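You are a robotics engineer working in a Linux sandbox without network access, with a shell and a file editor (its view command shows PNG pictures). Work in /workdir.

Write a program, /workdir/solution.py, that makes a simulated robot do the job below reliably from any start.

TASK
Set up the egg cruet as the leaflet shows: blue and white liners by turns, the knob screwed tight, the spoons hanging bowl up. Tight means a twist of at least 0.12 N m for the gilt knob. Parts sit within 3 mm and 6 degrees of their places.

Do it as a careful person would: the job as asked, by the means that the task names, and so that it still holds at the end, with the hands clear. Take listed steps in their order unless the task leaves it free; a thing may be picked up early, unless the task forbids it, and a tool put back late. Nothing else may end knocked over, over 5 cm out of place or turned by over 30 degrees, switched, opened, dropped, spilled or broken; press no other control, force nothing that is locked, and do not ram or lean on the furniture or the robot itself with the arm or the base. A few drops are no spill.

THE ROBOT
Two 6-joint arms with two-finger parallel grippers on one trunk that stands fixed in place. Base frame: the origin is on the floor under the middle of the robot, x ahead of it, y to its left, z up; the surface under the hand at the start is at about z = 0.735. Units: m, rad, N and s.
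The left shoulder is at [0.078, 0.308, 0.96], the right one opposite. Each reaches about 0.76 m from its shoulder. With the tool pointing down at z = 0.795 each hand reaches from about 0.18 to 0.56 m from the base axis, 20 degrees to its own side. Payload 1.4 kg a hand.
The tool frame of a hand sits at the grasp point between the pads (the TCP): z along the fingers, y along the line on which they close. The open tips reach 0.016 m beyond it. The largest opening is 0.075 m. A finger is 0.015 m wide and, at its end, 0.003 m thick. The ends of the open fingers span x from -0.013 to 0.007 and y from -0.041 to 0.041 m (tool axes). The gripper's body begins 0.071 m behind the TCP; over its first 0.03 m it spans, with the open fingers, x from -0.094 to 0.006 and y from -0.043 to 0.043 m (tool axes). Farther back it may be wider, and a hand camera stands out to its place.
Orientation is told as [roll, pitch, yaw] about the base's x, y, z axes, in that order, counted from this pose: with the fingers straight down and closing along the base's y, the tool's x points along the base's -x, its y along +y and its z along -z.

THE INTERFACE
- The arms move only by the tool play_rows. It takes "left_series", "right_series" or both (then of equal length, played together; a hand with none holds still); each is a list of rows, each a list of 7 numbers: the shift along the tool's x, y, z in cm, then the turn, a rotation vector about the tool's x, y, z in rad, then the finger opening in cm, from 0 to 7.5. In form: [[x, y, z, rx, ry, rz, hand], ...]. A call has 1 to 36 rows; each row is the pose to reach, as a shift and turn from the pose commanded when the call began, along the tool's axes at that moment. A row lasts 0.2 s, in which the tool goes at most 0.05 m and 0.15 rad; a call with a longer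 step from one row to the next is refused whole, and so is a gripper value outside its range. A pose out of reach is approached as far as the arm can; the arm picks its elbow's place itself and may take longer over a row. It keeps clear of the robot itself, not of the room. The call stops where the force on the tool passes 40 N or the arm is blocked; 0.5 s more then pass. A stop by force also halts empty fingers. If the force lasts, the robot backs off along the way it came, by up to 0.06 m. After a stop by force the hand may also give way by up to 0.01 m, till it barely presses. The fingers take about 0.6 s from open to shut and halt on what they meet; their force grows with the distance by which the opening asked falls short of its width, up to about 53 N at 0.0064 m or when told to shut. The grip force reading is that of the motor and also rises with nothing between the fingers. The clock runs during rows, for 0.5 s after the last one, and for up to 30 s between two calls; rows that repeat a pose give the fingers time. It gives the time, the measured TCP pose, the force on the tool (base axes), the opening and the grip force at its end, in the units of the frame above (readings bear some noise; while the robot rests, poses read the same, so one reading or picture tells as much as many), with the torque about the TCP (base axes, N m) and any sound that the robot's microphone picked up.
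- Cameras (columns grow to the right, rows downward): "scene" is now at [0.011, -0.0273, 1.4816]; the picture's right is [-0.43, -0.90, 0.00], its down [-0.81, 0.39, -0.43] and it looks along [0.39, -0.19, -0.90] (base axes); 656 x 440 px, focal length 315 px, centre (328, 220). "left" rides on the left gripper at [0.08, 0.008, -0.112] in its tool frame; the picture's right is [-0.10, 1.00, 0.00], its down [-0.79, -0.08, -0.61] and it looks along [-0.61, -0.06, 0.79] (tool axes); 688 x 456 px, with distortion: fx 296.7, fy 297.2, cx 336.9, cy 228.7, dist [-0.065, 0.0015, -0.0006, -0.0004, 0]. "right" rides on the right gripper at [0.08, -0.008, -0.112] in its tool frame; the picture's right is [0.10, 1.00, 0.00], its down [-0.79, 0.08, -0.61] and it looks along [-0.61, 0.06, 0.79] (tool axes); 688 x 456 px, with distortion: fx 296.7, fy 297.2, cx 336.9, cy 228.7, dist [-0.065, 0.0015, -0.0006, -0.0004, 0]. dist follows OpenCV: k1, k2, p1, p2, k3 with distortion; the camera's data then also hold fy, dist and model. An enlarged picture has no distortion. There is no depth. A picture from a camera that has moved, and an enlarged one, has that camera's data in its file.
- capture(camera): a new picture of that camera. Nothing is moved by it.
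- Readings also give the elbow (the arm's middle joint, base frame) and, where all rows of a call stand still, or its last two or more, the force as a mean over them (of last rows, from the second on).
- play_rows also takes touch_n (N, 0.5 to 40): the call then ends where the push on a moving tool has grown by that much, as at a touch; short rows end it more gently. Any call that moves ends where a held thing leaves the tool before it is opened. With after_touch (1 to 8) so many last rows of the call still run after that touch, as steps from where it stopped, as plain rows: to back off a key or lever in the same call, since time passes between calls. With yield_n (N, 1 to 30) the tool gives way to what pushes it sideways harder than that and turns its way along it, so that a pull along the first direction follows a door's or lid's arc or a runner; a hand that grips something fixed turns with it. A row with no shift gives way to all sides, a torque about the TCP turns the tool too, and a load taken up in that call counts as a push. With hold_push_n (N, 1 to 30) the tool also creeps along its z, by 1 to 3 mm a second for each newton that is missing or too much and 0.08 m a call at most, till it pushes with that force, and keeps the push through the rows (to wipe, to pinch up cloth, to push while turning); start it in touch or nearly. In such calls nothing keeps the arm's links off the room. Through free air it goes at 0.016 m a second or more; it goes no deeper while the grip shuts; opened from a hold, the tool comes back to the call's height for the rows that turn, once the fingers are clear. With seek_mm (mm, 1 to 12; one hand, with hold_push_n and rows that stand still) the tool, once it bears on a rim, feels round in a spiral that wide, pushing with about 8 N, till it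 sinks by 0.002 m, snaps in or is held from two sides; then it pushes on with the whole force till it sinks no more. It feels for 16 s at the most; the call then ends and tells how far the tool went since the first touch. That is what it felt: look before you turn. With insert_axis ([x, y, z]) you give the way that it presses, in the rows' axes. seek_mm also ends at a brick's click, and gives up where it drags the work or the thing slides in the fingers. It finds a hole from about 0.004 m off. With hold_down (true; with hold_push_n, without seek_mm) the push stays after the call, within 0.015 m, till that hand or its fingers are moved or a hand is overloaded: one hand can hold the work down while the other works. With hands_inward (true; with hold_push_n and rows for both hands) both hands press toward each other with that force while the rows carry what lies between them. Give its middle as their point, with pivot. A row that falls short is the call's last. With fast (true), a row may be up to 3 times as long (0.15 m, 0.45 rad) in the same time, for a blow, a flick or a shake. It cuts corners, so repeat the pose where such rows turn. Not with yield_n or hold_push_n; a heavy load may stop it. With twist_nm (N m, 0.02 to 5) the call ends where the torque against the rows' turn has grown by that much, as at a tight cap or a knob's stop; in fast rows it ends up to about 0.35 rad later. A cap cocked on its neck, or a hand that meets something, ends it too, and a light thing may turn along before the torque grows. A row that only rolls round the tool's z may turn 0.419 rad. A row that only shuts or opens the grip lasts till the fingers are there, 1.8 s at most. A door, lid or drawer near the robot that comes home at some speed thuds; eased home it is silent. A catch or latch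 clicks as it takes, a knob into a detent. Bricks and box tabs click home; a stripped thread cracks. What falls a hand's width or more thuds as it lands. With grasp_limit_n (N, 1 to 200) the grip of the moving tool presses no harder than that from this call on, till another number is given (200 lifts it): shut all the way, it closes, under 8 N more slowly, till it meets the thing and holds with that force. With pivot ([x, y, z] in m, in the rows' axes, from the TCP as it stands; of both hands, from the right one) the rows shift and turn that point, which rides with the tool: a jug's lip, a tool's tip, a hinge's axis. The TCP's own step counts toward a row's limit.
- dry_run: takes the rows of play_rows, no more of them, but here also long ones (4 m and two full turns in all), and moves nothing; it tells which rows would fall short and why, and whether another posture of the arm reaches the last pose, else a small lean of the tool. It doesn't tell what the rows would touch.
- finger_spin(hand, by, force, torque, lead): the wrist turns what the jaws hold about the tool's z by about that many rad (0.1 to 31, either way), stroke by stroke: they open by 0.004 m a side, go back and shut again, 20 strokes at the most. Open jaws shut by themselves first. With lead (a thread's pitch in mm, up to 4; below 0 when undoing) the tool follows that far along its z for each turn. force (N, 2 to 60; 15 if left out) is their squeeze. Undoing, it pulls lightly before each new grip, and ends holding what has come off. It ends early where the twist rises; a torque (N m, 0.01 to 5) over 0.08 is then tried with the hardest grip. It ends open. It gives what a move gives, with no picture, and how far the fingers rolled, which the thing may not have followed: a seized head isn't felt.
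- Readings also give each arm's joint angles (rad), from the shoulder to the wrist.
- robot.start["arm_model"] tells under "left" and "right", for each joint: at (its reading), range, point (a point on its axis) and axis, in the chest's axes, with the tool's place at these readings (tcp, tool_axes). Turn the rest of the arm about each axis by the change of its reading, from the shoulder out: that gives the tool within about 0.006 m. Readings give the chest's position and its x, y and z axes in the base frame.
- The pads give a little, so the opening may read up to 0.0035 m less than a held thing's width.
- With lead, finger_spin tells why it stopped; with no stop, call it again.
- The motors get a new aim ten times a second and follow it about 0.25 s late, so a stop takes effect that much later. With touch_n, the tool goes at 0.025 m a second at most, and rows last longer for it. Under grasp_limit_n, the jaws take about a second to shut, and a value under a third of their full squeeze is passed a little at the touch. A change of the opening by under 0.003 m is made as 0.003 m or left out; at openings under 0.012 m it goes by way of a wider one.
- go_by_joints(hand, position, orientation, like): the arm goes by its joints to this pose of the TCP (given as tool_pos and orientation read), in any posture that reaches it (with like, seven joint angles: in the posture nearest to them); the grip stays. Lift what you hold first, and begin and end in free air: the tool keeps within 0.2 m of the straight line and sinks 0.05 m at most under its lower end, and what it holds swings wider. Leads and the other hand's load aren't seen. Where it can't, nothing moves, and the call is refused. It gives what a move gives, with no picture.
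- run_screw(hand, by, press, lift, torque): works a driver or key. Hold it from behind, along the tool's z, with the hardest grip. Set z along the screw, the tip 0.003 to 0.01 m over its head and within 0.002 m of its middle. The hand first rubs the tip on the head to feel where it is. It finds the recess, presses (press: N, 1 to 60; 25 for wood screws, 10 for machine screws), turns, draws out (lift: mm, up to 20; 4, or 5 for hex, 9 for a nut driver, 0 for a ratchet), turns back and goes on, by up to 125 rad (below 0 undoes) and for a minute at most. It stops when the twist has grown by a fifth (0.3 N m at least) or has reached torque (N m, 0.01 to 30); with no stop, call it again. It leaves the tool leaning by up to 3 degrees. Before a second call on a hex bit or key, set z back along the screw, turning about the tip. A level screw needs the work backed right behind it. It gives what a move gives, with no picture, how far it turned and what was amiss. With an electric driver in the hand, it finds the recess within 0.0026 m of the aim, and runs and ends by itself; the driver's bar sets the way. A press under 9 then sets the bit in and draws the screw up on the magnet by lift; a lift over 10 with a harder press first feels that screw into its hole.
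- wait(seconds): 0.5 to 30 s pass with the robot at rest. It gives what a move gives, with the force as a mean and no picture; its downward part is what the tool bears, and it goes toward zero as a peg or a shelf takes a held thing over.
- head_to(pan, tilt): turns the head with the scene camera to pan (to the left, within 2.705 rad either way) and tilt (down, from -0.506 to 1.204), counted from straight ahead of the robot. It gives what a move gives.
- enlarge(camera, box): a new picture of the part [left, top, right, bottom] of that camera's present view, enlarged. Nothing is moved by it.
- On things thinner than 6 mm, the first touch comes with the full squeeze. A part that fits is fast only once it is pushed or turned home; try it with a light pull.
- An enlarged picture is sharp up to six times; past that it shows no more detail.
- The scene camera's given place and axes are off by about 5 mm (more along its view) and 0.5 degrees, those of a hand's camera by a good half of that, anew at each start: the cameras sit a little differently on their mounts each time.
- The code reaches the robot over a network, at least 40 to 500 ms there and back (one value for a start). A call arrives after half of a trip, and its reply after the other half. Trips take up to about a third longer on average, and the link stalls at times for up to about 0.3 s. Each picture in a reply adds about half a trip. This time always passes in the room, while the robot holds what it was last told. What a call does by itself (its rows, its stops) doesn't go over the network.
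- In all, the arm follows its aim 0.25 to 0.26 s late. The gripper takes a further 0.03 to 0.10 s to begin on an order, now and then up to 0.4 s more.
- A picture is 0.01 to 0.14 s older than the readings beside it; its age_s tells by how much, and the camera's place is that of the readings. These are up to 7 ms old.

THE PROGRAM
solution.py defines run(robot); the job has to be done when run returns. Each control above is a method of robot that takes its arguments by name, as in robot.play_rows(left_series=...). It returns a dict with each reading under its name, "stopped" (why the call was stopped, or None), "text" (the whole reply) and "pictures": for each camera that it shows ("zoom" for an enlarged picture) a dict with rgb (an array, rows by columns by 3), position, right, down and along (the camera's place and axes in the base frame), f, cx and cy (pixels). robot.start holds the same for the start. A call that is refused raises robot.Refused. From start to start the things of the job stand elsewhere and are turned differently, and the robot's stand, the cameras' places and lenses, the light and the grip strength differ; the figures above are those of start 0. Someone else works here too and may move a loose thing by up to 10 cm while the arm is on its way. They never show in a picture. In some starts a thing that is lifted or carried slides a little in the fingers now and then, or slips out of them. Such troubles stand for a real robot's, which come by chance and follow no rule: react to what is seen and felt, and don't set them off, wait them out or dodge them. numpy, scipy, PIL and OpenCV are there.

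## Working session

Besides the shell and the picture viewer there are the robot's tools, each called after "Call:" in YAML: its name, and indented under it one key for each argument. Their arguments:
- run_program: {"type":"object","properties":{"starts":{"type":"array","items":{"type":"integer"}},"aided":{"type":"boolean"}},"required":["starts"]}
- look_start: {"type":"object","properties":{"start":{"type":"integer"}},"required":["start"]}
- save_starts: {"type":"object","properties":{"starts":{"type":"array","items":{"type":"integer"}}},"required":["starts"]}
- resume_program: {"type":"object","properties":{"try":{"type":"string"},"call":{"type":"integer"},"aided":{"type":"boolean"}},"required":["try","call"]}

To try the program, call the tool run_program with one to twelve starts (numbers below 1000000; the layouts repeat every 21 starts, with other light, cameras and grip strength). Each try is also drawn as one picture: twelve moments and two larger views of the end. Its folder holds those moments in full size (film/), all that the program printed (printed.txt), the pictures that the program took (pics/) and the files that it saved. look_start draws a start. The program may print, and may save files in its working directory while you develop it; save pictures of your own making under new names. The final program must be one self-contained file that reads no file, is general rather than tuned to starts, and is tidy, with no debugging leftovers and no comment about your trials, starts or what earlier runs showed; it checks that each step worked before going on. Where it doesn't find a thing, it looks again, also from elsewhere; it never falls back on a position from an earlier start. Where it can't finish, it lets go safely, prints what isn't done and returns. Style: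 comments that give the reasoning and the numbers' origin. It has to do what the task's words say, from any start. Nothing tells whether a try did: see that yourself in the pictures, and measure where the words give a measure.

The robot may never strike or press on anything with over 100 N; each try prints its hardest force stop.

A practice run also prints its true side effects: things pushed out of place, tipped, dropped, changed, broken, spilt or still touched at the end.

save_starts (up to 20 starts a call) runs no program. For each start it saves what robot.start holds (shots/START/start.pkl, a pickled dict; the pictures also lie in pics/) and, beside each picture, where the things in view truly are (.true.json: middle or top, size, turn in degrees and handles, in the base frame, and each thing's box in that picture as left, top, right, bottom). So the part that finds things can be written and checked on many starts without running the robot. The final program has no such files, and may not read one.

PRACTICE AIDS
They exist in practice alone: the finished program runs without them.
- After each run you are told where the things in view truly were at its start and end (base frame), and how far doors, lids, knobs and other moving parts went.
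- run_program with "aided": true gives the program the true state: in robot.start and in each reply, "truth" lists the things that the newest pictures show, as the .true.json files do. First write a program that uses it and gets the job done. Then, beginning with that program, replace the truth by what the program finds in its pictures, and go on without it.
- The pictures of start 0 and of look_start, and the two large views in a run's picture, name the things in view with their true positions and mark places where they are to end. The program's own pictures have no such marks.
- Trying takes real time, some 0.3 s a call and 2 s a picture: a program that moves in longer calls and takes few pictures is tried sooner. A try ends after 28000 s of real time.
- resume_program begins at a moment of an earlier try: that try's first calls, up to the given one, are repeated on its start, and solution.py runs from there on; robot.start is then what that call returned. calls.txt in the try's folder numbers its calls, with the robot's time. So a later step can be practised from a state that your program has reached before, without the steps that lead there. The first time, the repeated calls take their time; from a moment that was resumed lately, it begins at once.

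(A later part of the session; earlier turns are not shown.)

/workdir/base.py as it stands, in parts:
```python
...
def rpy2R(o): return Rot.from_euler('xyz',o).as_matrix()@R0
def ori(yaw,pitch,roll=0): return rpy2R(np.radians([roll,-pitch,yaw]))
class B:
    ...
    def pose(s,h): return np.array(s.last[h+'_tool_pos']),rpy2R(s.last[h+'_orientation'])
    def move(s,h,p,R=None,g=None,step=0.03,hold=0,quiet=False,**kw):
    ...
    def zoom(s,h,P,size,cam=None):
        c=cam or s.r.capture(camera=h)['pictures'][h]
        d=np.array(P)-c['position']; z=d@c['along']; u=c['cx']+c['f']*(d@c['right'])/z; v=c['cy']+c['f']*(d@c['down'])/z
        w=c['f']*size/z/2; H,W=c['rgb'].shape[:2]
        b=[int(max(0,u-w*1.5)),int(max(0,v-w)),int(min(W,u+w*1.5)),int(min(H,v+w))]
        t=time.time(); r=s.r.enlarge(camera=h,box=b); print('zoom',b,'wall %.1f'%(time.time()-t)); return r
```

View /workdir/pics/a.png

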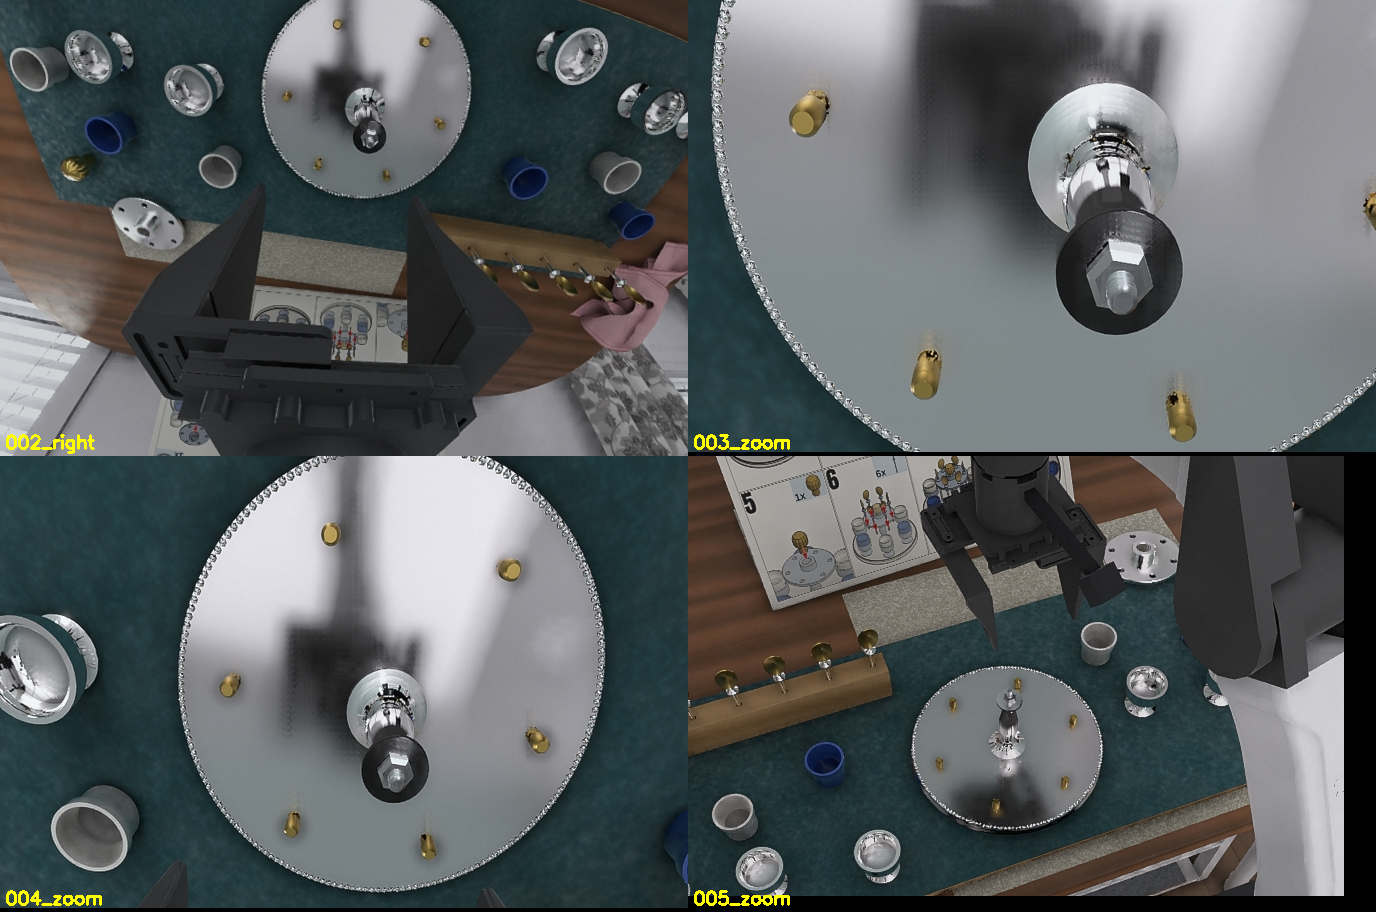

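View /workdir/pics/b.png

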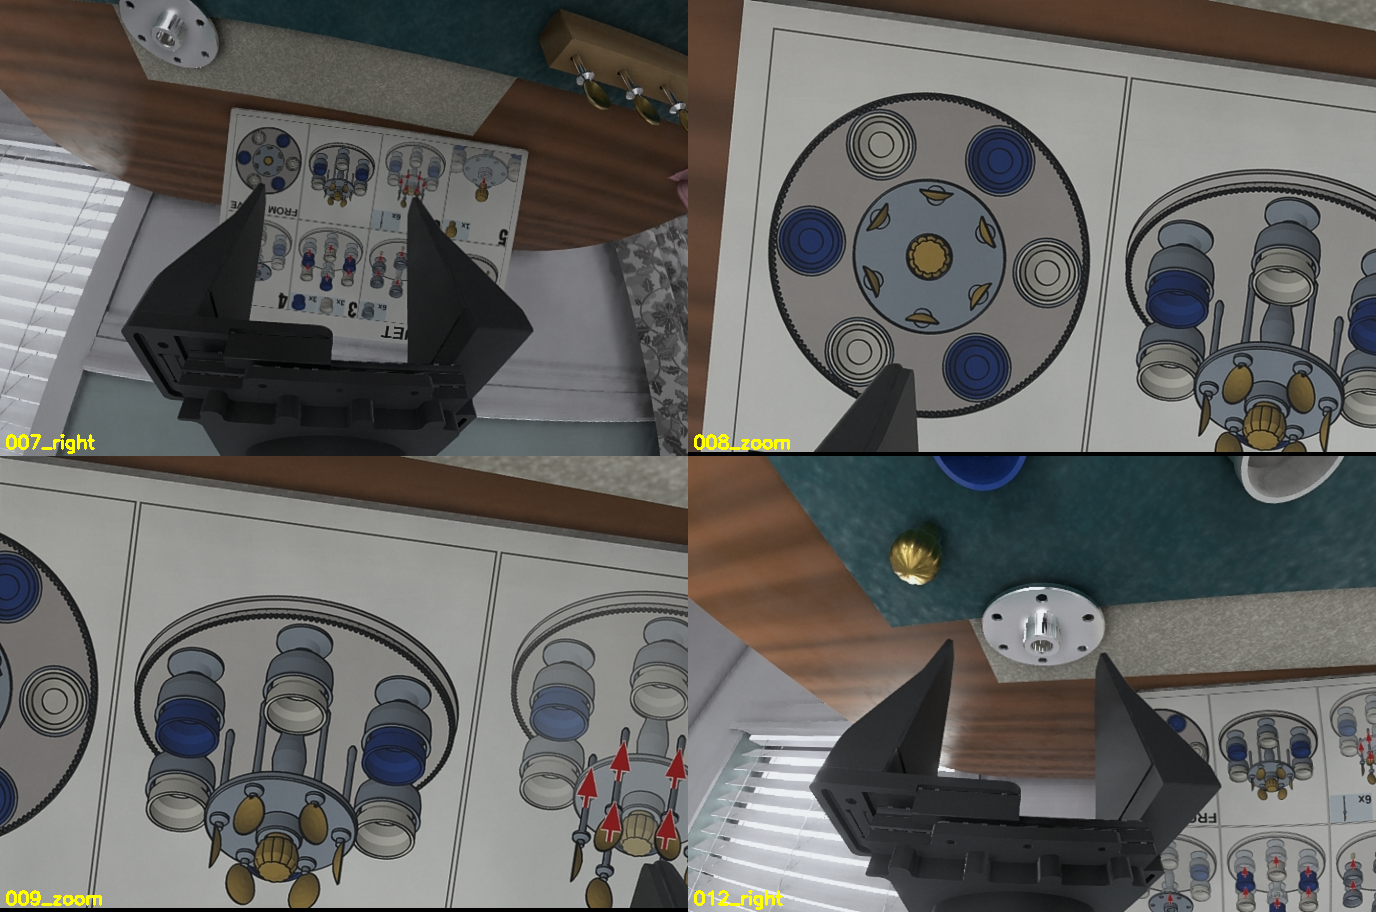

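View /workdir/pics/c.png

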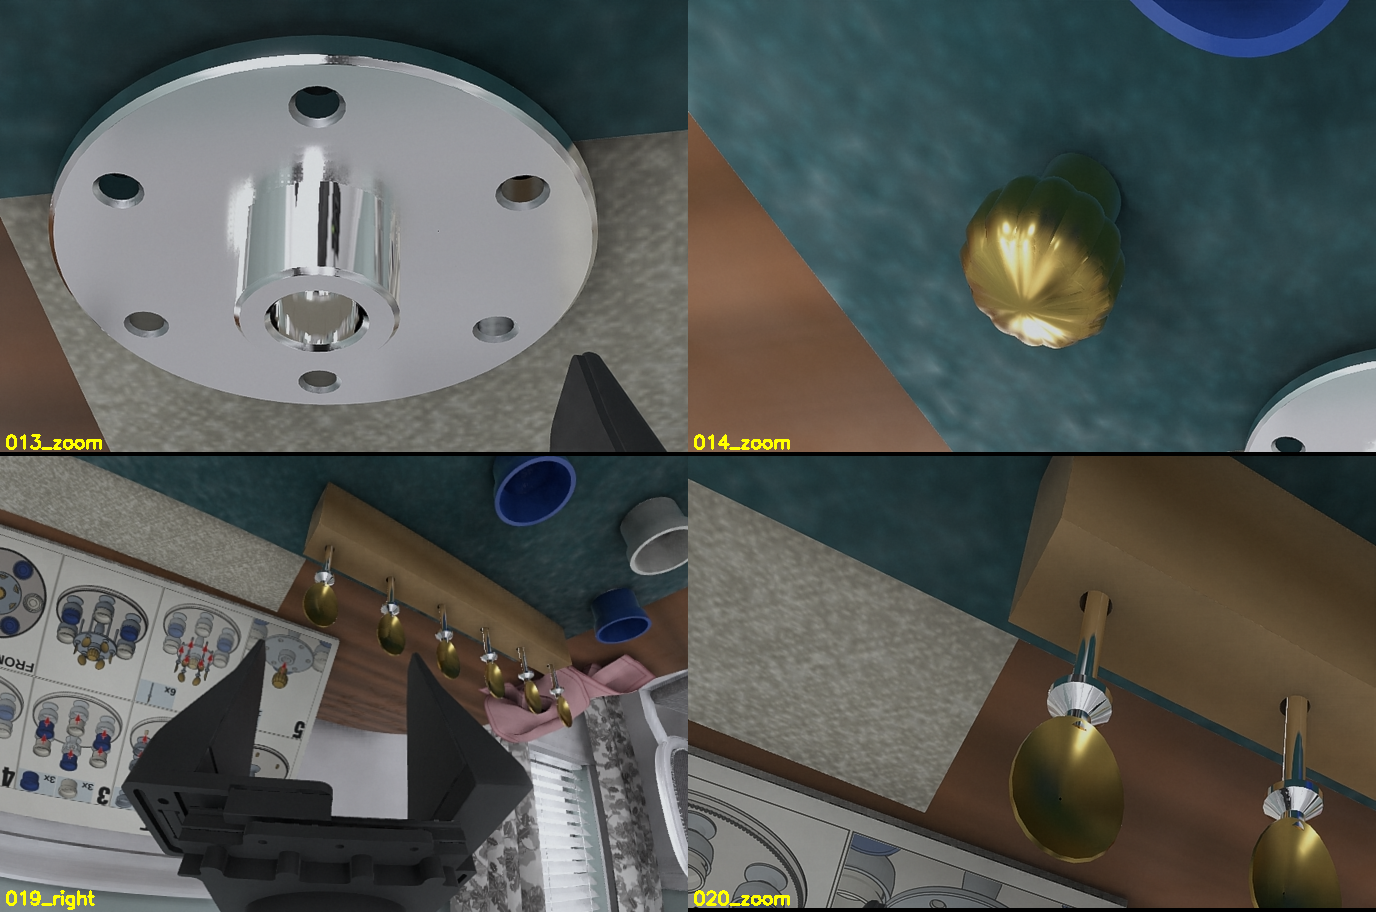

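```bash
cd /workdir; cat >> base.py <<'E'
    def campose(s,h):
        if not hasattr(s,'mount'):
            s.mount={}
            for k in('left','right'):
                c=s.r.start['pictures'][k]; p=np.array(s.r.start[k+'_tool_pos']); R=rpy2R(s.r.start[k+'_orientation'])
                s.mount[k]=(R.T@(c['position']-p),R.T@np.c_[c['right'],c['down'],c['along']],c)
        p,R=s.pose(h); t,M,c=s.mount[h]; M=R@M
        return dict(c,position=p+R@t,right=M[:,0],down=M[:,1],along=M[:,2])
    def shot(s,h,P,size,tag=''):
        r=s.zoom(h,P,size,s.campose(h))
        s.log=getattr(s,'log',[])+[dict(tag=tag,h=h,pic=r['pictures']['zoom'],read={k:v for k,v in s.last.items() if k not in('pictures','text')},cmd=s.cmd[h],truth=r.get('truth'))]
    def dump(s): pickle.dump(s.log,open('log.pkl','wb'))
E
cat base.py > solution.py; cat >> solution.py <<'E'
def run(robot):
    b=B(robot); h='right'; S=np.array([0.415,-0.205,0.77])
    b.log=[]
    for box in ([280,160,380,250],[190,100,480,310]):
        r=robot.enlarge(camera='scene',box=box); b.log.append(dict(tag='scene',pic=r['pictures']['zoom'],truth=r.get('truth')))
    b.move(h,[0.3,-0.35,0.97],ori(0,0))
    rng=np.random.default_rng(0)
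    for yaw,pitch,roll in [(0,0,0),(30,0,0),(60,0,0),(90,0,0),(110,0,0),(60,20,0),(30,20,0),(0,20,0),(-30,20,0),(-60,0,0),(-90,0,0),(-30,0,0),(0,0,15),(0,0,-15),(15,35,0),(15,50,0),(15,10,0),(15,-10,0)]:
        for k in range(2):
            R=ori(yaw,pitch,roll); y=np.radians(yaw); f=np.array([np.cos(y),np.sin(y),0])
            p=S+f*(0.045-0.003*pitch)+[0,0,0.15]+rng.uniform(-1,1,3)*[.02,.02,.015]
            if pitch>30: p[2]=0.9
            b.move(h,p,R); b.shot(h,S,0.24,'stand')
    # hysteresis: same pose from different sides
    p0=S+[0.045,0,0.14]; R=ori(15,0)
    for d in ([.02,0,0],[-.02,0,0],[0,.02,0],[0,-.02,0],[0,0,.02],[0,0,-.015],[0,0,.02],[0,0,.02]):
        b.move(h,p0+d,R,quiet=True); b.move(h,p0,R,step=0.005); b.shot(h,S,0.24,'hyst')
    for y,pi,ro in ((25,0,0),(5,0,0),(15,8,0),(15,-8,0),(15,0,8),(15,0,-8)):
        b.move(h,p0,ori(y,pi,ro),quiet=True); b.move(h,p0,R,step=0.005); b.shot(h,S,0.24,'hyst')
    b.dump()
E
```

```text
(no output)
```

Call:
run_program:
  starts: [4]
  aided: true

```text
start 4: the program ran to its end; ended at 80 s after 117 calls; force stops 0; side effects: none; picture: runs/005_start4/film.png
truly, at the start (base frame, m): silver egg cup middle [0.335, -0.033, 0.764], turned -90.0 degrees; blue china liner middle [0.459, -0.011, 0.76], turned 91.0 degrees; silver egg cup middle [0.424, -0.369, 0.764], turned -65.0 degrees; white china liner middle [0.431, 0.092, 0.76], turned 55.0 degrees; silver egg cup middle [0.357, 0.079, 0.764], turned 155.0 degrees; blue china liner middle [0.486, 0.163, 0.76], turned -5.0 degrees; silver egg cup middle [0.406, -0.461, 0.764], turned 129.0 degrees; white china liner middle [0.507, -0.35, 0.76], turned 147.0 degrees; silver egg cup middle [0.361, 0.168, 0.764],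 turned -31.0 degrees; blue china liner middle [0.485, -0.473, 0.76], turned 127.0 degrees; silver egg cup middle [0.335, -0.537, 0.764], turned -90.0 degrees; white china liner middle [0.425, -0.537, 0.76], turned -90.0 degrees; spoon ring middle [0.629, -0.471, 0.75], turned 22.0 degrees; egg spoon middle [0.549, -0.093, 0.798], turned -90.0 degrees; egg spoon middle [0.549, -0.043, 0.798], turned -90.0 degrees; egg spoon middle [0.549, 0.007, 0.798], turned -90.0 degrees
truly, at the end (base frame, m): silver egg cup middle [0.335, -0.033, 0.764], turned -90.0 degrees; blue china liner middle [0.459, -0.011, 0.76], turned 91.0 degrees; silver egg cup middle [0.424, -0.369, 0.764], turned -65.0 degrees; white china liner middle [0.431, 0.092, 0.76], turned 55.0 degrees; silver egg cup middle [0.357, 0.079, 0.764], turned 155.0 degrees; blue china liner middle [0.486, 0.163, 0.76], turned -5.0 degrees; silver egg cup middle [0.406, -0.461, 0.764], turned 129.0 degrees; white china liner middle [0.507, -0.35, 0.76], turned 147.0 degrees; silver egg cup middle [0.361, 0.168, 0.764], turned -31.0 degrees; blue china liner middle [0.485, -0.473, 0.76], turned 127.0 degrees; spoon ring middle [0.629, -0.471, 0.75], turned 22.0 degrees; egg spoon middle [0.549, -0.093, 0.798], turned -90.0 degrees; egg spoon middle [0.549, -0.043, 0.798], turned -90.0 degrees; egg spoon middle [0.549, 0.007, 0.798], turned -90.0 degrees; egg spoon middle [0.549, 0.057, 0.798], turned -90.0 degrees; egg spoon middle [0.549, 0.107, 0.798], turned -90.0 degrees
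4 wall 0.3 []
zoom [104, 0, 552, 212] wall 0.6
move right [ 0.46  -0.205  0.91 ] n 5 err mm [-23.4  -7.5  -8.5] deg [ 7.75   -5.9042 -0.3285] F [2.5, 1.4, 0.7] stop None t 52.0 wall 0.4 []
zoom [95, 0, 586, 240] wall 0.6
move right [ 0.46  -0.205  0.91 ] n 5 err mm [-24.8  -5.7  -6.4] deg [ 7.9141 -6.5059 -0.1809] F [-5.6, -1.9, -1.1] stop None t 54.4 wall 0.4 []
zoom [92, 0, 583, 238] wall 0.6
move right [ 0.46  -0.205  0.91 ] n 4 err mm [-23.3  -6.8  -8.5] deg [ 7.6394 -5.9333 -0.3362] F [-0.4, 1.4, 0.3] stop None t 56.5 wall 0.4 []
zoom [94, 0, 586, 240] wall 0.6
move right [ 0.46  -0.205  0.91 ] n 4 err mm [-24.2  -7.3  -5.3] deg [ 7.9662 -6.4952 -0.2339] F [-1.5, -0.7, -0.8] stop None t 58.7 wall 0.4 []
zoom [95, 0, 584, 236] wall 0.6
move right [ 0.46  -0.205  0.91 ] n 5 err mm [-23.8  -5.3  -3.4] deg [ 7.9109 -6.5099 -0.2381] F [0.7, 0.1, 1.4] stop None t 61.3 wall 0.4 []
zoom [93, 0, 581, 234] wall 0.7
move right [ 0.46  -0.205  0.91 ] n 4 err mm [-24.2  -5.4 -10.5] deg [ 7.7595 -5.7272 -0.391 ] F [0.4, 0.2, -0.9] stop None t 63.5 wall 0.4 []
zoom [90, 0, 585, 243] wall 1.0
move right [ 0.46  -0.205  0.91 ] n 5 err mm [-23.1  -5.7  -4.9] deg [ 8.015  -6.4886 -0.344 ] F [2.4, -0.2, 0.2] stop None t 65.8 wall 0.4 []
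zoom [92, 0, 583, 235] wall 0.8
move right [ 0.46  -0.205  0.91 ] n 5 err mm [-22.5  -5.7  -4.5] deg [ 7.9109 -6.5099 -0.2381] F [-0.6, 0.0, 0.6] stop None t 68.2 wall 0.5 []
zoom [93, 0, 584, 234] wall 0.7
move right [ 0.46  -0.205  0.91 ] n 2 err mm [-24.4  -5.8  -6.2] deg [ 7.7234 -6.195  -0.0928] F [2.9, 1.0, 0.6] stop None t 70.3 wall 0.3 []
zoom [94, 0, 583, 238] wall 0.6
move right [ 0.46  -0.205  0.91 ] n 2 err mm [-24.1  -7.1  -6.9] deg [ 7.665  -6.048  -0.3874] F [-5.1, -1.2, -1.6] stop None t 72.3 wall 0.3 []
zoom [95, 0, 584, 239] wall 0.7
move right [ 0.46  -0.205  0.91 ] n 2 err mm [-23.3  -6.3  -5.9] deg [ 7.86   -6.5917 -0.4107] F [2.0, -1.0, 0.3] stop None t 74.2 wall 0.3 []
zoom [93, 0, 585, 236] wall 0.6
move right [ 0.46  -0.205  0.91 ] n 2 err mm [-23.2  -5.6  -7.5] deg [ 7.4879 -6.1984 -0.1116] F [6.5, 0.6, 0.3] stop None t 76.2 wall 0.3 []
zoom [93, 0, 586, 238] wall 0.6
move right [ 0.46  -0.205  0.91 ] n 2 err mm [-23.4  -6.4  -8.8] deg [ 7.6364 -5.9372 -0.3934] F [0.8, 0.6, -0.2] stop None t 78.2 wall 0.3 []
zoom [93, 0, 586, 240] wall 0.6
move right [ 0.46  -0.205  0.91 ] n 2 err mm [-24.4  -5.9  -7.8] deg [ 7.3414 -6.3643 -0.2894] F [-2.7, -0.1, 0.6] stop None t 80.4 wall 0.3 []
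zoom [94, 0, 585, 239] wall 0.6
```

```bash
cd /workdir; grep move runs/005_start4/printed.txt | head -40 | cut -c1-150; ls runs/005_start4
```

```text
move right [ 0.3  -0.35  0.97] n 6 err mm [-0.2 -1.7  0.8] deg [ 0.     -0.1146  0.    ] F [-0.9, -0.8, -2.4] stop None t 1.9 wall 0.5 []
move right [ 0.4655 -0.2142  0.9062] n 8 err mm [1.0215 2.3085 1.2708] deg [ 0.4011 -0.1719  0.0006] F [-8.9, -2.4, -2.5] stop None t 4.2 wall 0.6 []
move right [ 0.4407 -0.1925  0.9324] n 2 err mm [ 1.7389 -0.2308 -2.8827] deg [ 0.4011  0.1146 -0.0004] F [4.2, 0.5, 0.4] stop None t 5.2 wall 0.3 []
move right [ 0.4582 -0.1733  0.9213] n 5 err mm [ 1.8634 -0.7799  1.7913] deg [ 0.2564 -0.4474 -0.3781] F [5.7, 0.8, 0.9] stop None t 6.9 wall 0.4 []
move right [ 0.4714 -0.1699  0.9051] n 1 err mm [-0.574  -1.8341  0.6178] deg [ 0.135  -0.1208 -0.4926] F [-9.4, -2.7, -1.3] stop None t 7.7 wall 0.3 
move right [ 0.4518 -0.1847  0.9269] n 5 err mm [-0.4962 -2.2146 -0.9897] deg [-0.2321  0.3994 -0.184 ] F [4.2, 2.2, 0.6] stop None t 9.4 wall 0.5 []
move right [ 0.4245 -0.1515  0.9212] n 2 err mm [ 1.7738 -1.3983  0.1562] deg [-0.2617  0.3492  0.1027] F [2.7, 1.6, -0.3] stop None t 10.4 wall 0.3 [
move right [ 0.407  -0.1631  0.9058] n 5 err mm [ 0.7115  0.4925 -0.5496] deg [-0.2289  0.2867 -0.1035] F [6.2, 3.4, 0.1] stop None t 12.1 wall 0.4 []
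move right [ 0.4    -0.1532  0.9244] n 1 err mm [-1.0713 -0.925  -1.9157] deg [-0.1149  0.2864  0.126 ] F [0.0, -1.5, -1.7] stop None t 13.0 wall 0.2 
move right [ 0.4042 -0.1674  0.9349] n 3 err mm [ 0.0755  1.4667 -2.0163] deg [-0.0984  0.269   0.1798] F [-2.6, -1.4, -1.3] stop None t 14.3 wall 0.3
move right [ 0.4188 -0.1553  0.9245] n 1 err mm [-1.0425 -1.5078  0.0862] deg [0.1076 0.0395 0.2944] F [-3.3, -1.2, -0.4] stop None t 15.1 wall 0.2 []
move right [ 0.415  -0.2224  0.9091] n 8 err mm [-0.4379  0.4335 -0.9529] deg [-0.4506  0.2584  0.3325] F [2.3, -0.2, 0.1] stop None t 17.3 wall 0.6 [
move right [ 0.4164 -0.217   0.9143] n 1 err mm [-1.0595 -1.5238 -2.7073] deg [-0.2967  0.2958  0.0275] F [-0.5, -0.2, -1.5] stop None t 18.1 wall 0.2
move right [ 0.4014 -0.1969  0.933 ] n 5 err mm [-0.443  -1.4795 -2.0213] deg [ 0.0914  0.057  -0.0524] F [5.1, -0.3, 1.7] stop None t 19.9 wall 0.4 [
move right [ 0.3963 -0.2096  0.9147] n 1 err mm [-1.5214 -0.0612 -1.6561] deg [-0.0518  0.3052  0.0619] F [-3.6, -0.9, -1.2] stop None t 20.7 wall 0.2
move right [ 0.4038 -0.2115  0.9167] n 5 err mm [ 0.228  -0.2164 -0.3486] deg [-0.1077  0.0036  0.1327] F [-3.0, -1.1, -1.3] stop None t 22.3 wall 0.4
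move right [ 0.4156 -0.2159  0.9237] n 1 err mm [ 0.189  -0.1863 -0.6956] deg [-0.1076 -0.1108 -0.0393] F [-5.2, 0.1, -1.1] stop None t 23.1 wall 0.2 
move right [ 0.3854 -0.1842  0.9286] n 5 err mm [ 0.7298 -0.5058 -1.8129] deg [-0.0523  0.2329  0.0331] F [1.5, -0.5, -2.0] stop None t 24.7 wall 0.4 
move right [ 0.3916 -0.1824  0.9068] n 1 err mm [ 2.1156 -0.7594  2.143 ] deg [ 0.1194 -0.33   -0.211 ] F [0.1, 0.8, 1.4] stop None t 25.6 wall 0.3 []
move right [ 0.4309 -0.258   0.9185] n 6 err mm [-0.6447 -1.54    0.4898] deg [-0.1403 -0.2144  0.4699] F [-2.1, 0.5, -0.3] stop None t 27.4 wall 0.6 
move right [ 0.4494 -0.2547  0.9066] n 1 err mm [ 0.847  -2.0545  0.9394] deg [-0.2558 -0.0154  0.0111] F [-7.0, -0.3, -0.1] stop None t 28.2 wall 0.3
move right [ 0.4112 -0.2621  0.9077] n 5 err mm [ 0.5179  2.7595 -0.5226] deg [-0.001   0.2865  0.3894] F [5.9, 0.2, 0.3] stop None t 29.9 wall 0.4 []
move right [ 0.4182 -0.2581  0.9252] n 1 err mm [-0.8133  0.6522  0.0402] deg [-0.     -0.1719 -0.0117] F [-3.5, 0.2, -1.0] stop None t 30.8 wall 0.2 
move right [ 0.442  -0.2098  0.916 ] n 9 err mm [ 0.6482 -0.4845  0.3467] deg [ 0.0837 -0.3131 -0.0798] F [-4.8, -1.6, -1.0] stop None t 33.2 wall 0.6
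move right [ 0.4382 -0.2223  0.9328] n 1 err mm [-0.291   1.0357 -3.8146] deg [-0.1056  0.3911  0.2069] F [0.3, 0.0, -1.8] stop None t 34.0 wall 0.2 [
move right [ 0.4576 -0.1868  0.92  ] n 5 err mm [ 1.1849 -1.0836  2.1031] deg [-0.2187 -0.4005 -0.2872] F [5.8, 0.0, 2.0] stop None t 35.7 wall 0.4 []
move right [ 0.457  -0.2002  0.9349] n 1 err mm [ 0.9909  1.5915 -0.6529] deg [-0.3896 -0.1146 -0.0004] F [-1.0, -0.4, -0.8] stop None t 36.5 wall 0.2
move right [ 0.478  -0.2066  0.9277] n 5 err mm [1.8423 1.7982 0.1681] deg [ 6.5196 -2.0032  0.1141] F [-2.7, -1.6, -1.1] stop None t 38.1 wall 0.5 []
move right [ 0.4599 -0.2038  0.9286] n 1 err mm [-3.9969  0.3275 -2.8736] deg [ 6.0046  0.1717 -0.009 ] F [7.4, 1.3, 1.0] stop None t 38.9 wall 0.3 []
move right [ 0.3536 -0.2111  0.9   ] n 7 err mm [-5.9307  7.0498  0.9   ] deg [ 6.044  -0.145   0.1079] F [3.9, -0.3, 0.8] stop None t 41.2 wall 0.6 [
move right [ 0.3743 -0.2359  0.9   ] n 2 err mm [-7.5268  6.8318 -3.7   ] deg [ 5.9534 -0.1659  0.0408] F [-3.5, 0.0, -1.5] stop None t 42.2 wall 0.3 
move right [ 0.3307 -0.2135  0.9   ] n 3 err mm [-5.8747  3.359  -0.9   ] deg [ 6.0362  0.3169 -0.0713] F [3.3, -1.5, -1.0] stop None t 43.4 wall 0.4 
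move right [ 0.3281 -0.2129  0.9   ] n 1 err mm [-5.1234  3.7282 -0.9   ] deg [6.0667 0.1021 0.1698] F [0.6, 0.9, 1.1] stop None t 44.2 wall 0.2 []
move right [ 0.4154 -0.1822  0.9317] n 6 err mm [-6.2394 -1.6874  1.3019] deg [ 5.9246 -0.22   -0.1019] F [-5.7, -0.4, -2.3] stop None t 46.1 wall 0.5
move right [ 0.4424 -0.2019  0.912 ] n 2 err mm [-6.3838  3.2182  0.5288] deg [ 5.8428 -0.1141  0.0534] F [-2.6, 0.0, -0.7] stop None t 47.2 wall 0.3 
move right [ 0.4995 -0.1686  0.913 ] n 3 err mm [-19.7197  -7.6526  -1.5839] deg [ 7.8965 -7.4961 -0.1175] F [-8.0, -0.9, -1.9] stop None t 48.4 wall 
move right [ 0.489  -0.1879  0.9329] n 1 err mm [-28.5018  -9.9215  -6.1305] deg [ 7.6373 -5.8989 -0.1002] F [-5.3, -1.3, -1.1] stop None t 49.4 wall 
move right [ 0.46  -0.205  0.91 ] n 5 err mm [-23.4  -7.5  -8.5] deg [ 7.75   -5.9042 -0.3285] F [2.5, 1.4, 0.7] stop None t 52.0 wall 0.4 []
move right [ 0.46  -0.205  0.91 ] n 5 err mm [-24.8  -5.7  -6.4] deg [ 7.9141 -6.5059 -0.1809] F [-5.6, -1.9, -1.1] stop None t 54.4 wall 0.4 []
move right [ 0.46  -0.205  0.91 ] n 4 err mm [-23.3  -6.8  -8.5] deg [ 7.6394 -5.9333 -0.3362] F [-0.4, 1.4, 0.3] stop None t 56.5 wall 0.4 []
calls.txt
film
film.png
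log.pkl
pics
printed.txt
solution.py
```

```bash
cd /workdir; cat > vis.py <<'E'
import numpy as np, cv2, pickle, json
from scipy.spatial.transform import Rotation as Rot
from scipy.optimize import least_squares
from scipy.ndimage import map_coordinates
np.set_printoptions(precision=4,suppress=True,linewidth=170)
R0=np.diag([-1.,1.,-1.])
def rv(v): return Rot.from_rotvec(v).as_matrix()
def lg(R): return Rot.from_matrix(R).as_rotvec()
def rpy2R(o): return Rot.from_euler('xyz',o).as_matrix()@R0
def loadpic(f):
    d=json.load(open(f[:-4]+'.json')); d={k:(np.array(v) if isinstance(v,list) else v) for k,v in d.items()}; d['rgb']=cv2.imread(f)[:,:,::-1].copy(); return d
def grid(ims,cols,out,scale=1):
    h=max(i.shape[0] for i in ims); w=max(i.shape[1] for i in ims)
    ims=[cv2.copyMakeBorder(i,0,h-i.shape[0],0,w-i.shape[1],0) for i in ims]
    while len(ims)%cols: ims.append(np.zeros_like(ims[0]))
    m=np.vstack([np.hstack(ims[i:i+cols]) for i in range(0,len(ims),cols)])
    if scale!=1: m=cv2.resize(m,None,fx=scale,fy=scale,interpolation=cv2.INTER_AREA if scale<1 else cv2.INTER_CUBIC)
    cv2.imwrite(out,m[:,:,::-1])
E
python3 -c "
from vis import *
L=pickle.load(open('runs/005_start4/log.pkl','rb'))
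print(len(L)); print(L[0]['truth']); print({k:v for k,v in L[5]['pic'].items() if k!='rgb'})
grid([L[i]['pic']['rgb'] for i in (1,10,30,33)],2,'pics/a.png')
"
```

```text
52
[{'name': 'silver egg cup', 'centre': [0.335, -0.033, 0.764], 'size': [0.045, 0.045, 0.043], 'yaw': -90.0, 'tilt': 0, 'foot_top_z': [0.743, 0.786]}, {'name': 'blue china liner', 'centre': [0.459, -0.011, 0.76], 'size': [0.041, 0.041, 0.035], 'yaw': 91.0, 'tilt': 0, 'foot_top_z': [0.743, 0.778]}, {'name': 'silver egg cup', 'centre': [0.424, -0.369, 0.764], 'size': [0.045, 0.045, 0.043], 'yaw': -65.0, 'tilt': 0, 'foot_top_z': [0.743, 0.786]}, {'name': 'white china liner', 'centre': [0.431, 0.092, 0.76], 'size': [0.041, 0.041, 0.035], 'yaw': 55.0, 'tilt': 0, 'foot_top_z': [0.743, 0.778]}, {'name': 'silver egg cup', 'centre': [0.357, 0.079, 0.764], 'size': [0.045, 0.045, 0.043], 'yaw': 155.0, 'tilt': 0, 'foot_top_z': [0.743, 0.786]}, {'name': 'blue china liner', 'centre': [0.486, 0.163, 0.76], 'size': [0.041, 0.041, 0.035], 'yaw': -5.0, 'tilt': 0, 'foot_top_z': [0.743, 0.778]}, {'name': 'silver egg cup', 'centre': [0.406, -0.461, 0.764], 'size': [0.045, 0.045, 0.043], 'yaw': 129.0, 'tilt': 0, 'foot_top_z': [0.743, 0.786]}, {'name': 'white china liner', 'centre': [0.507, -0.35, 0.76], 'size': [0.041, 0.041, 0.035], 'yaw': 147.0, 'tilt': 0, 'foot_top_z': [0.743, 0.778]}, {'name': 'silver egg cup', 'centre': [0.361, 0.168, 0.764], 'size': [0.045, 0.045, 0.043], 'yaw': -31.0, 'tilt': 0, 'foot_top_z': [0.743, 0.786]}, {'name': 'blue china liner', 'centre': [0.485, -0.473, 0.76], 'size': [0.041, 0.041, 0.035], 'yaw': 127.0, 'tilt': 0, 'foot_top_z': [0.743, 0.778]}, {'name': 'silver egg cup', 'centre': [0.335, -0.537, 0.764], 'size': [0.045, 0.045, 0.043], 'yaw': -90.0, 'tilt': 0, 'foot_top_z': [0.743, 0.786]},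 {'name': 'white china liner', 'centre': [0.425, -0.537, 0.76], 'size': [0.041, 0.041, 0.035], 'yaw': -90.0, 'tilt': 0, 'foot_top_z': [0.743, 0.778]}, {'name': 'spoon ring', 'centre': [0.629, -0.471, 0.75], 'size': [0.1, 0.1, 0.019], 'yaw': 22.0, 'tilt': 7, 'foot_top_z': [0.733, 0.767]}, {'name': 'egg spoon', 'centre': [0.549, -0.093, 0.798], 'size': [0.022, 0.012, 0.111], 'yaw': -90.0, 'tilt': 1, 'foot_top_z': [0.743, 0.854]}, {'name': 'egg spoon', 'centre': [0.549, -0.043, 0.798], 'size': [0.022, 0.012, 0.111], 'yaw': -90.0, 'tilt': 1, 'foot_top_z': [0.743, 0.854]}, {'name': 'egg spoon', 'centre': [0.549, 0.007, 0.798], 'size': [0.022, 0.012, 0.111], 'yaw': -90.0, 'tilt': 1, 'foot_top_z': [0.743, 0.854]}]
{'position': array([ 0.4044, -0.2182,  1.0169]), 'right': array([-0.5745,  0.8185, -0.0002]), 'down': array([0.6449, 0.4528, 0.6156]), 'along': array([ 0.504 ,  0.3536, -0.7881]), 'f': 350.4, 'cx': 333.0, 'cy': 339.6, 'age_s': 0.103}
```

View /workdir/pics/a.png

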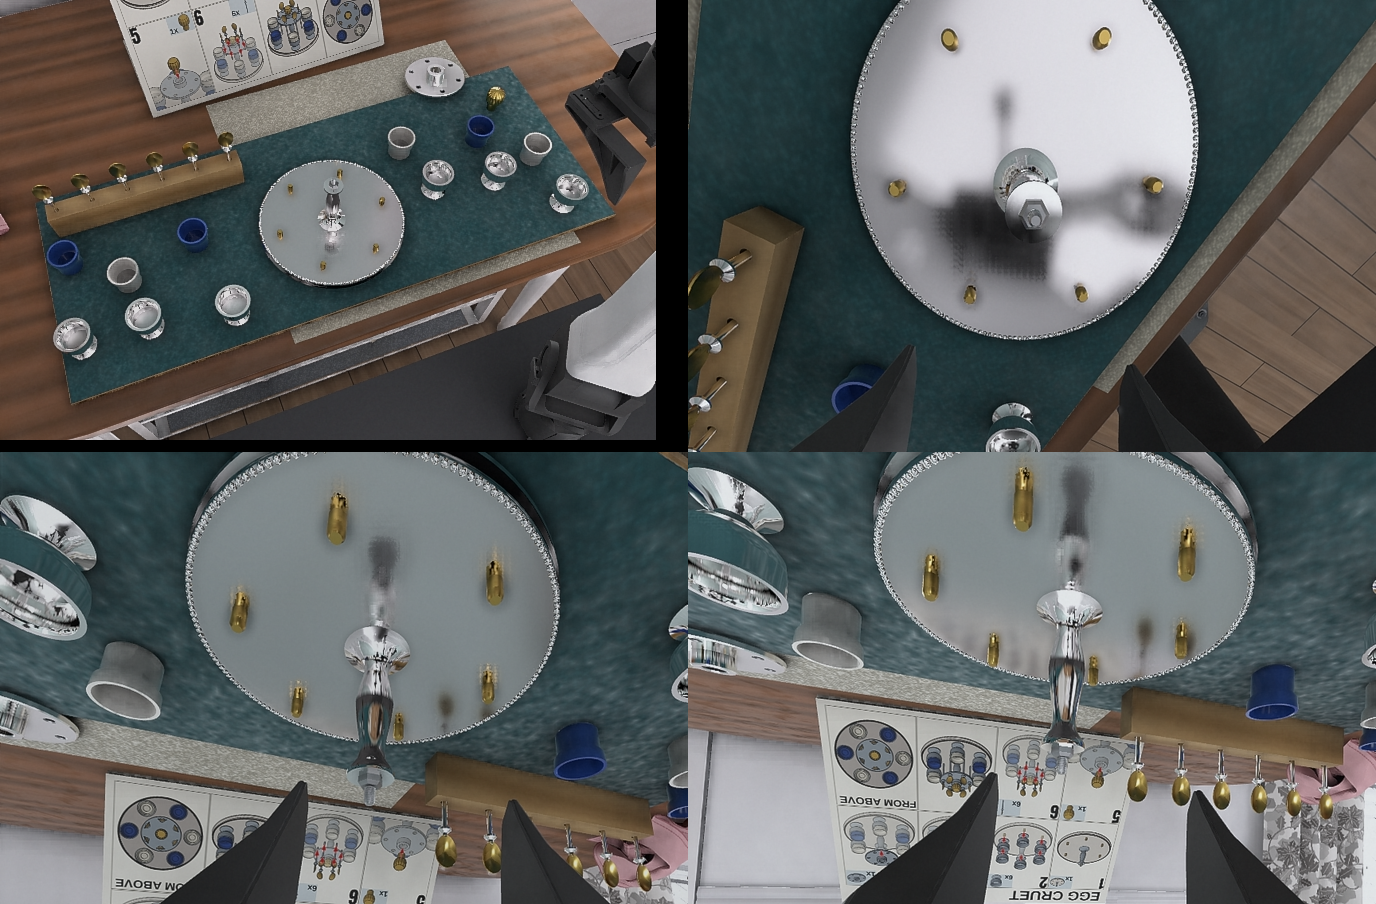

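```bash
cd /workdir; cat base.py > solution.py; cat >> solution.py <<'E'
def run(robot):
    b=B(robot); h='right'; S=np.array([0.415,-0.205,0.77])
    b.log=[]
    b.move(h,[0.3,-0.35,0.97],ori(0,0))
    b.move(h,[0.33,-0.24,0.92],ori(15,30))
    b.move(h,[0.35,-0.225,0.87],ori(15,55))
    b.shot(h,S+[0,0,0.05],0.16); b.shot(h,S+[0,0,0.095],0.06); b.shot(h,S+[-0.075,0,0.0],0.05)
    b.move(h,[0.36,-0.22,0.84],ori(15,58))
    b.shot(h,S+[0,0,0.05],0.16); b.shot(h,S+[0,0,0.095],0.06); b.shot(h,S+[-0.075,0,0.0],0.05);b.shot(h,S+[-0.09,0,-0.015],0.07)
    b.move(h,[0.36,-0.22,0.92],ori(15,45))
    b.move(h,[0.38,-0.37,0.9],ori(-10,45))
    b.move(h,[0.38,-0.37,0.81],ori(-10,50))
    b.shot(h,[0.424,-0.369,0.764],0.07); b.shot(h,[0.507,-0.35,0.76],0.07); b.shot(h,[0.485,-0.473,0.76],0.07); b.shot(h,[0.58,-0.53,0.76],0.07)
    b.move(h,[0.4,-0.37,0.86],ori(-10,45))
    b.move(h,[0.56,-0.48,0.86],ori(-20,45))
    b.move(h,[0.57,-0.49,0.815],ori(-20,48))
    b.shot(h,[0.58,-0.53,0.76],0.06);b.shot(h,[0.629,-0.471,0.75],0.08)
    b.move(h,[0.58,-0.46,0.9],ori(-20,25))
    b.move(h,[0.5,-0.3,0.96],ori(0,25))
    b.move(h,[0.5,-0.1,0.94],ori(25,40))
    b.move(h,[0.51,-0.11,0.86],ori(25,52))
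    b.shot(h,[0.549,-0.093,0.815],0.1); b.shot(h,[0.549,-0.043,0.815],0.1)
    b.move(h,[0.45,-0.1,0.94],ori(25,30))
    b.move(h,[0.33,-0.33,0.9],ori(0,10))
    # settling
    out=[]
    rng=np.random.default_rng(1)
    for R,p0 in ((ori(0,0),np.array([0.36,-0.33,0.85])),(ori(20,30),np.array([0.45,-0.4,0.85]))):
      for mode in range(4):
        for k in range(6):
            off=rng.uniform(-1,1,3)*0.003
            b.move(h,p0+[0,0,0.025]+rng.uniform(-1,1,3)*[.01,.01,0],R,quiet=True)
            b.move(h,p0+off+[0,0,0.015],R,quiet=True)
            kw=[dict(step=0.015),dict(step=0.004),dict(step=0.001),dict(step=0.004,touch_n=10)][mode]
            b.move(h,p0+off,R,quiet=True,**kw)
            e1=(b.pose(h)[0]-b.cmd[h][0])*1000
            b.move(h,p0+off-[0,0,0.008],R,quiet=True,**kw)
            e2=(b.pose(h)[0]-b.cmd[h][0])*1000
            b.last=robot.wait(seconds=1)
            e3=(b.pose(h)[0]-b.cmd[h][0])*1000
            print('mode',mode,e1,e2,e3,b.last['stopped'])
    b.dump()
E
```

```text
(no output)
```

Call:
run_program:
  starts: [4]

```text
start 4: the program ran to its end; ended at 335 s after 271 calls; force stops 0; side effects: none; picture: runs/006_start4/film.png
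truly, at the start (base frame, m): silver egg cup middle [0.335, -0.033, 0.764], turned -90.0 degrees; blue china liner middle [0.459, -0.011, 0.76], turned 91.0 degrees; silver egg cup middle [0.424, -0.369, 0.764], turned -65.0 degrees; white china liner middle [0.431, 0.092, 0.76], turned 55.0 degrees; silver egg cup middle [0.357, 0.079, 0.764], turned 155.0 degrees; blue china liner middle [0.486, 0.163, 0.76], turned -5.0 degrees; silver egg cup middle [0.406, -0.461, 0.764], turned 129.0 degrees; white china liner middle [0.507, -0.35, 0.76], turned 147.0 degrees; silver egg cup middle [0.361, 0.168, 0.764], turned -31.0 degrees; blue china liner middle [0.485, -0.473, 0.76], turned 127.0 degrees; silver egg cup middle [0.335, -0.537, 0.764], turned -90.0 degrees; white china liner middle [0.425, -0.537, 0.76], turned -90.0 degrees; spoon ring middle [0.629, -0.471, 0.75], turned 22.0 degrees; egg spoon middle [0.549, -0.093, 0.798], turned -90.0 degrees; egg spoon middle [0.549, -0.043, 0.798], turned -90.0 degrees; egg spoon middle [0.549, 0.007, 0.798], turned -90.0 degrees
truly, at the end (base frame, m): silver egg cup middle [0.335, -0.033, 0.764], turned -90.0 degrees; blue china liner middle [0.459, -0.011, 0.76], turned 91.0 degrees; silver egg cup middle [0.424, -0.369, 0.764], turned -65.0 degrees; white china liner middle [0.431, 0.092, 0.76], turned 55.0 degrees; silver egg cup middle [0.357, 0.079, 0.764], turned 155.0 degrees; blue china liner middle [0.486, 0.163, 0.76], turned -5.0 degrees; silver egg cup middle [0.406, -0.461, 0.764], turned 129.0 degrees; white china liner middle [0.507, -0.35, 0.76], turned 147.0 degrees; silver egg cup middle [0.361, 0.168, 0.764], turned -31.0 degrees; blue china liner middle [0.485, -0.473, 0.76], turned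 127.0 degrees; silver egg cup middle [0.335, -0.537, 0.764], turned -90.0 degrees; white china liner middle [0.425, -0.537, 0.76], turned -90.0 degrees; spoon ring middle [0.629, -0.471, 0.75], turned 22.0 degrees; egg spoon middle [0.549, -0.093, 0.798], turned -90.0 degrees; egg spoon middle [0.549, -0.043, 0.798], turned -90.0 degrees; egg spoon middle [0.549, 0.007, 0.798], turned -90.0 degrees
] None
mode 3 [ 0.6809 -0.9381  2.4412] [-0.2191 -0.1381  1.4412] [-0.3191 -0.1381  1.5412] None
mode 3 [-0.1584 -0.4194  1.2972] [ 0.6416 -0.0194  0.2972] [ 0.5416 -0.3194  0.2972] None
mode 3 [0.3699 0.552  0.9532] [-0.8301  0.752   1.3532] [-0.8301  0.752   1.3532] None
mode 3 [0.4622 0.1979 0.2375] [-0.4378  0.0979  0.8375] [-0.5378 -0.1021  0.8375] None
mode 0 [ 0.9636 -1.1105  0.73  ] [ 0.3636 -0.3105  0.33  ] [ 0.3636 -0.0105  0.03  ] None
mode 0 [ 0.7102 -0.3098  1.7286] [0.7102 0.4902 1.4286] [0.6102 0.1902 1.5286] None
mode 0 [1.2731 0.445  1.2086] [ 0.5731 -0.055   2.1086] [0.4731 0.045  2.1086] None
mode 0 [-1.1516  0.4383  3.1708] [-0.4516  0.0383  2.3708] [-0.5516 -0.3617  2.4708] None
mode 0 [ 0.1928 -0.7293  2.8502] [-0.3072 -1.2293  1.7502] [-0.4072 -0.3293  1.3502] None
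mode 0 [0.211  0.0772 1.6997] [ 0.911  -0.1228  1.3997] [ 0.911  -0.0228  1.4997] None
mode 1 [-0.3893 -0.5567  1.1443] [-0.2893 -0.8567  1.2443] [-0.2893 -0.8567  1.1443] None
mode 1 [ 0.4058 -0.8729  1.7057] [ 0.9058 -0.3729  2.3057] [ 0.8058 -0.4729  2.3057] None
mode 1 [-0.3762 -1.7647  2.4411] [-0.3762 -1.7647  2.6411] [-0.4762 -1.7647  2.6411] None
mode 1 [-0.2657  0.265   1.4277] [ 0.2343 -0.435   1.7277] [ 0.1343 -0.535   1.8277] None
mode 1 [0.7324 0.7058 1.2891] [-0.3676 -0.5942  2.4891] [-0.3676 -0.0942  2.2891] None
mode 1 [ 0.4487 -0.6772  1.9599] [-0.1513 -1.0772  2.3599] [-0.2513 -1.0772  2.3599] None
mode 2 [-1.1034 -1.3208  2.0519] [ 0.4966 -0.9208  2.9519] [ 0.4966 -0.6208  2.7519] None
mode 2 [-0.1261 -0.7618  3.236 ] [-0.3261  0.2382  2.136 ] [-0.4261  0.1382  2.136 ] None
mode 2 [0.4241 0.451  1.9492] [-0.4759  0.351   2.1492] [-0.4759  0.251   2.2492] None
mode 2 [-0.7249  1.0207  3.3705] [ 0.2751 -0.1793  2.2705] [ 0.2751 -0.1793  2.2705] None
mode 2 [-0.7086 -1.6616  1.0385] [ 0.0914 -0.7616  2.5385] [ 0.0914 -0.5616  2.3385] None
mode 2 [-1.33   -0.2863  2.4543] [ 0.27   -0.2863  3.8543] [ 0.27   -0.2863  3.7543] None
mode 3 [-1.0768 -1.6112  2.1619] [-0.8768 -0.6112  3.5619] [-0.8768 -0.5112  3.5619] None
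mode 3 [-0.1987  1.0121  3.0206] [-1.0987 -0.5879  3.0206] [-1.0987 -0.5879  3.0206] None
mode 3 [-0.3573  0.2289  1.842 ] [-0.6573 -1.0711  3.142 ] [-0.8573 -0.4711  2.542 ] None
mode 3 [-0.0931 -0.4204  3.0648] [-0.3931 -0.8204  2.7648] [-0.3931 -0.8204  2.7648] None
mode 3 [-1.5608 -0.7339  2.5997] [-0.6608 -1.4339  3.2997] [-0.6608 -1.2339  3.2997] None
mode 3 [-0.4905 -0.0983  1.5075] [ 0.3095 -0.0983  3.6075] [ 0.3095 -0.0983  3.6075] None
```

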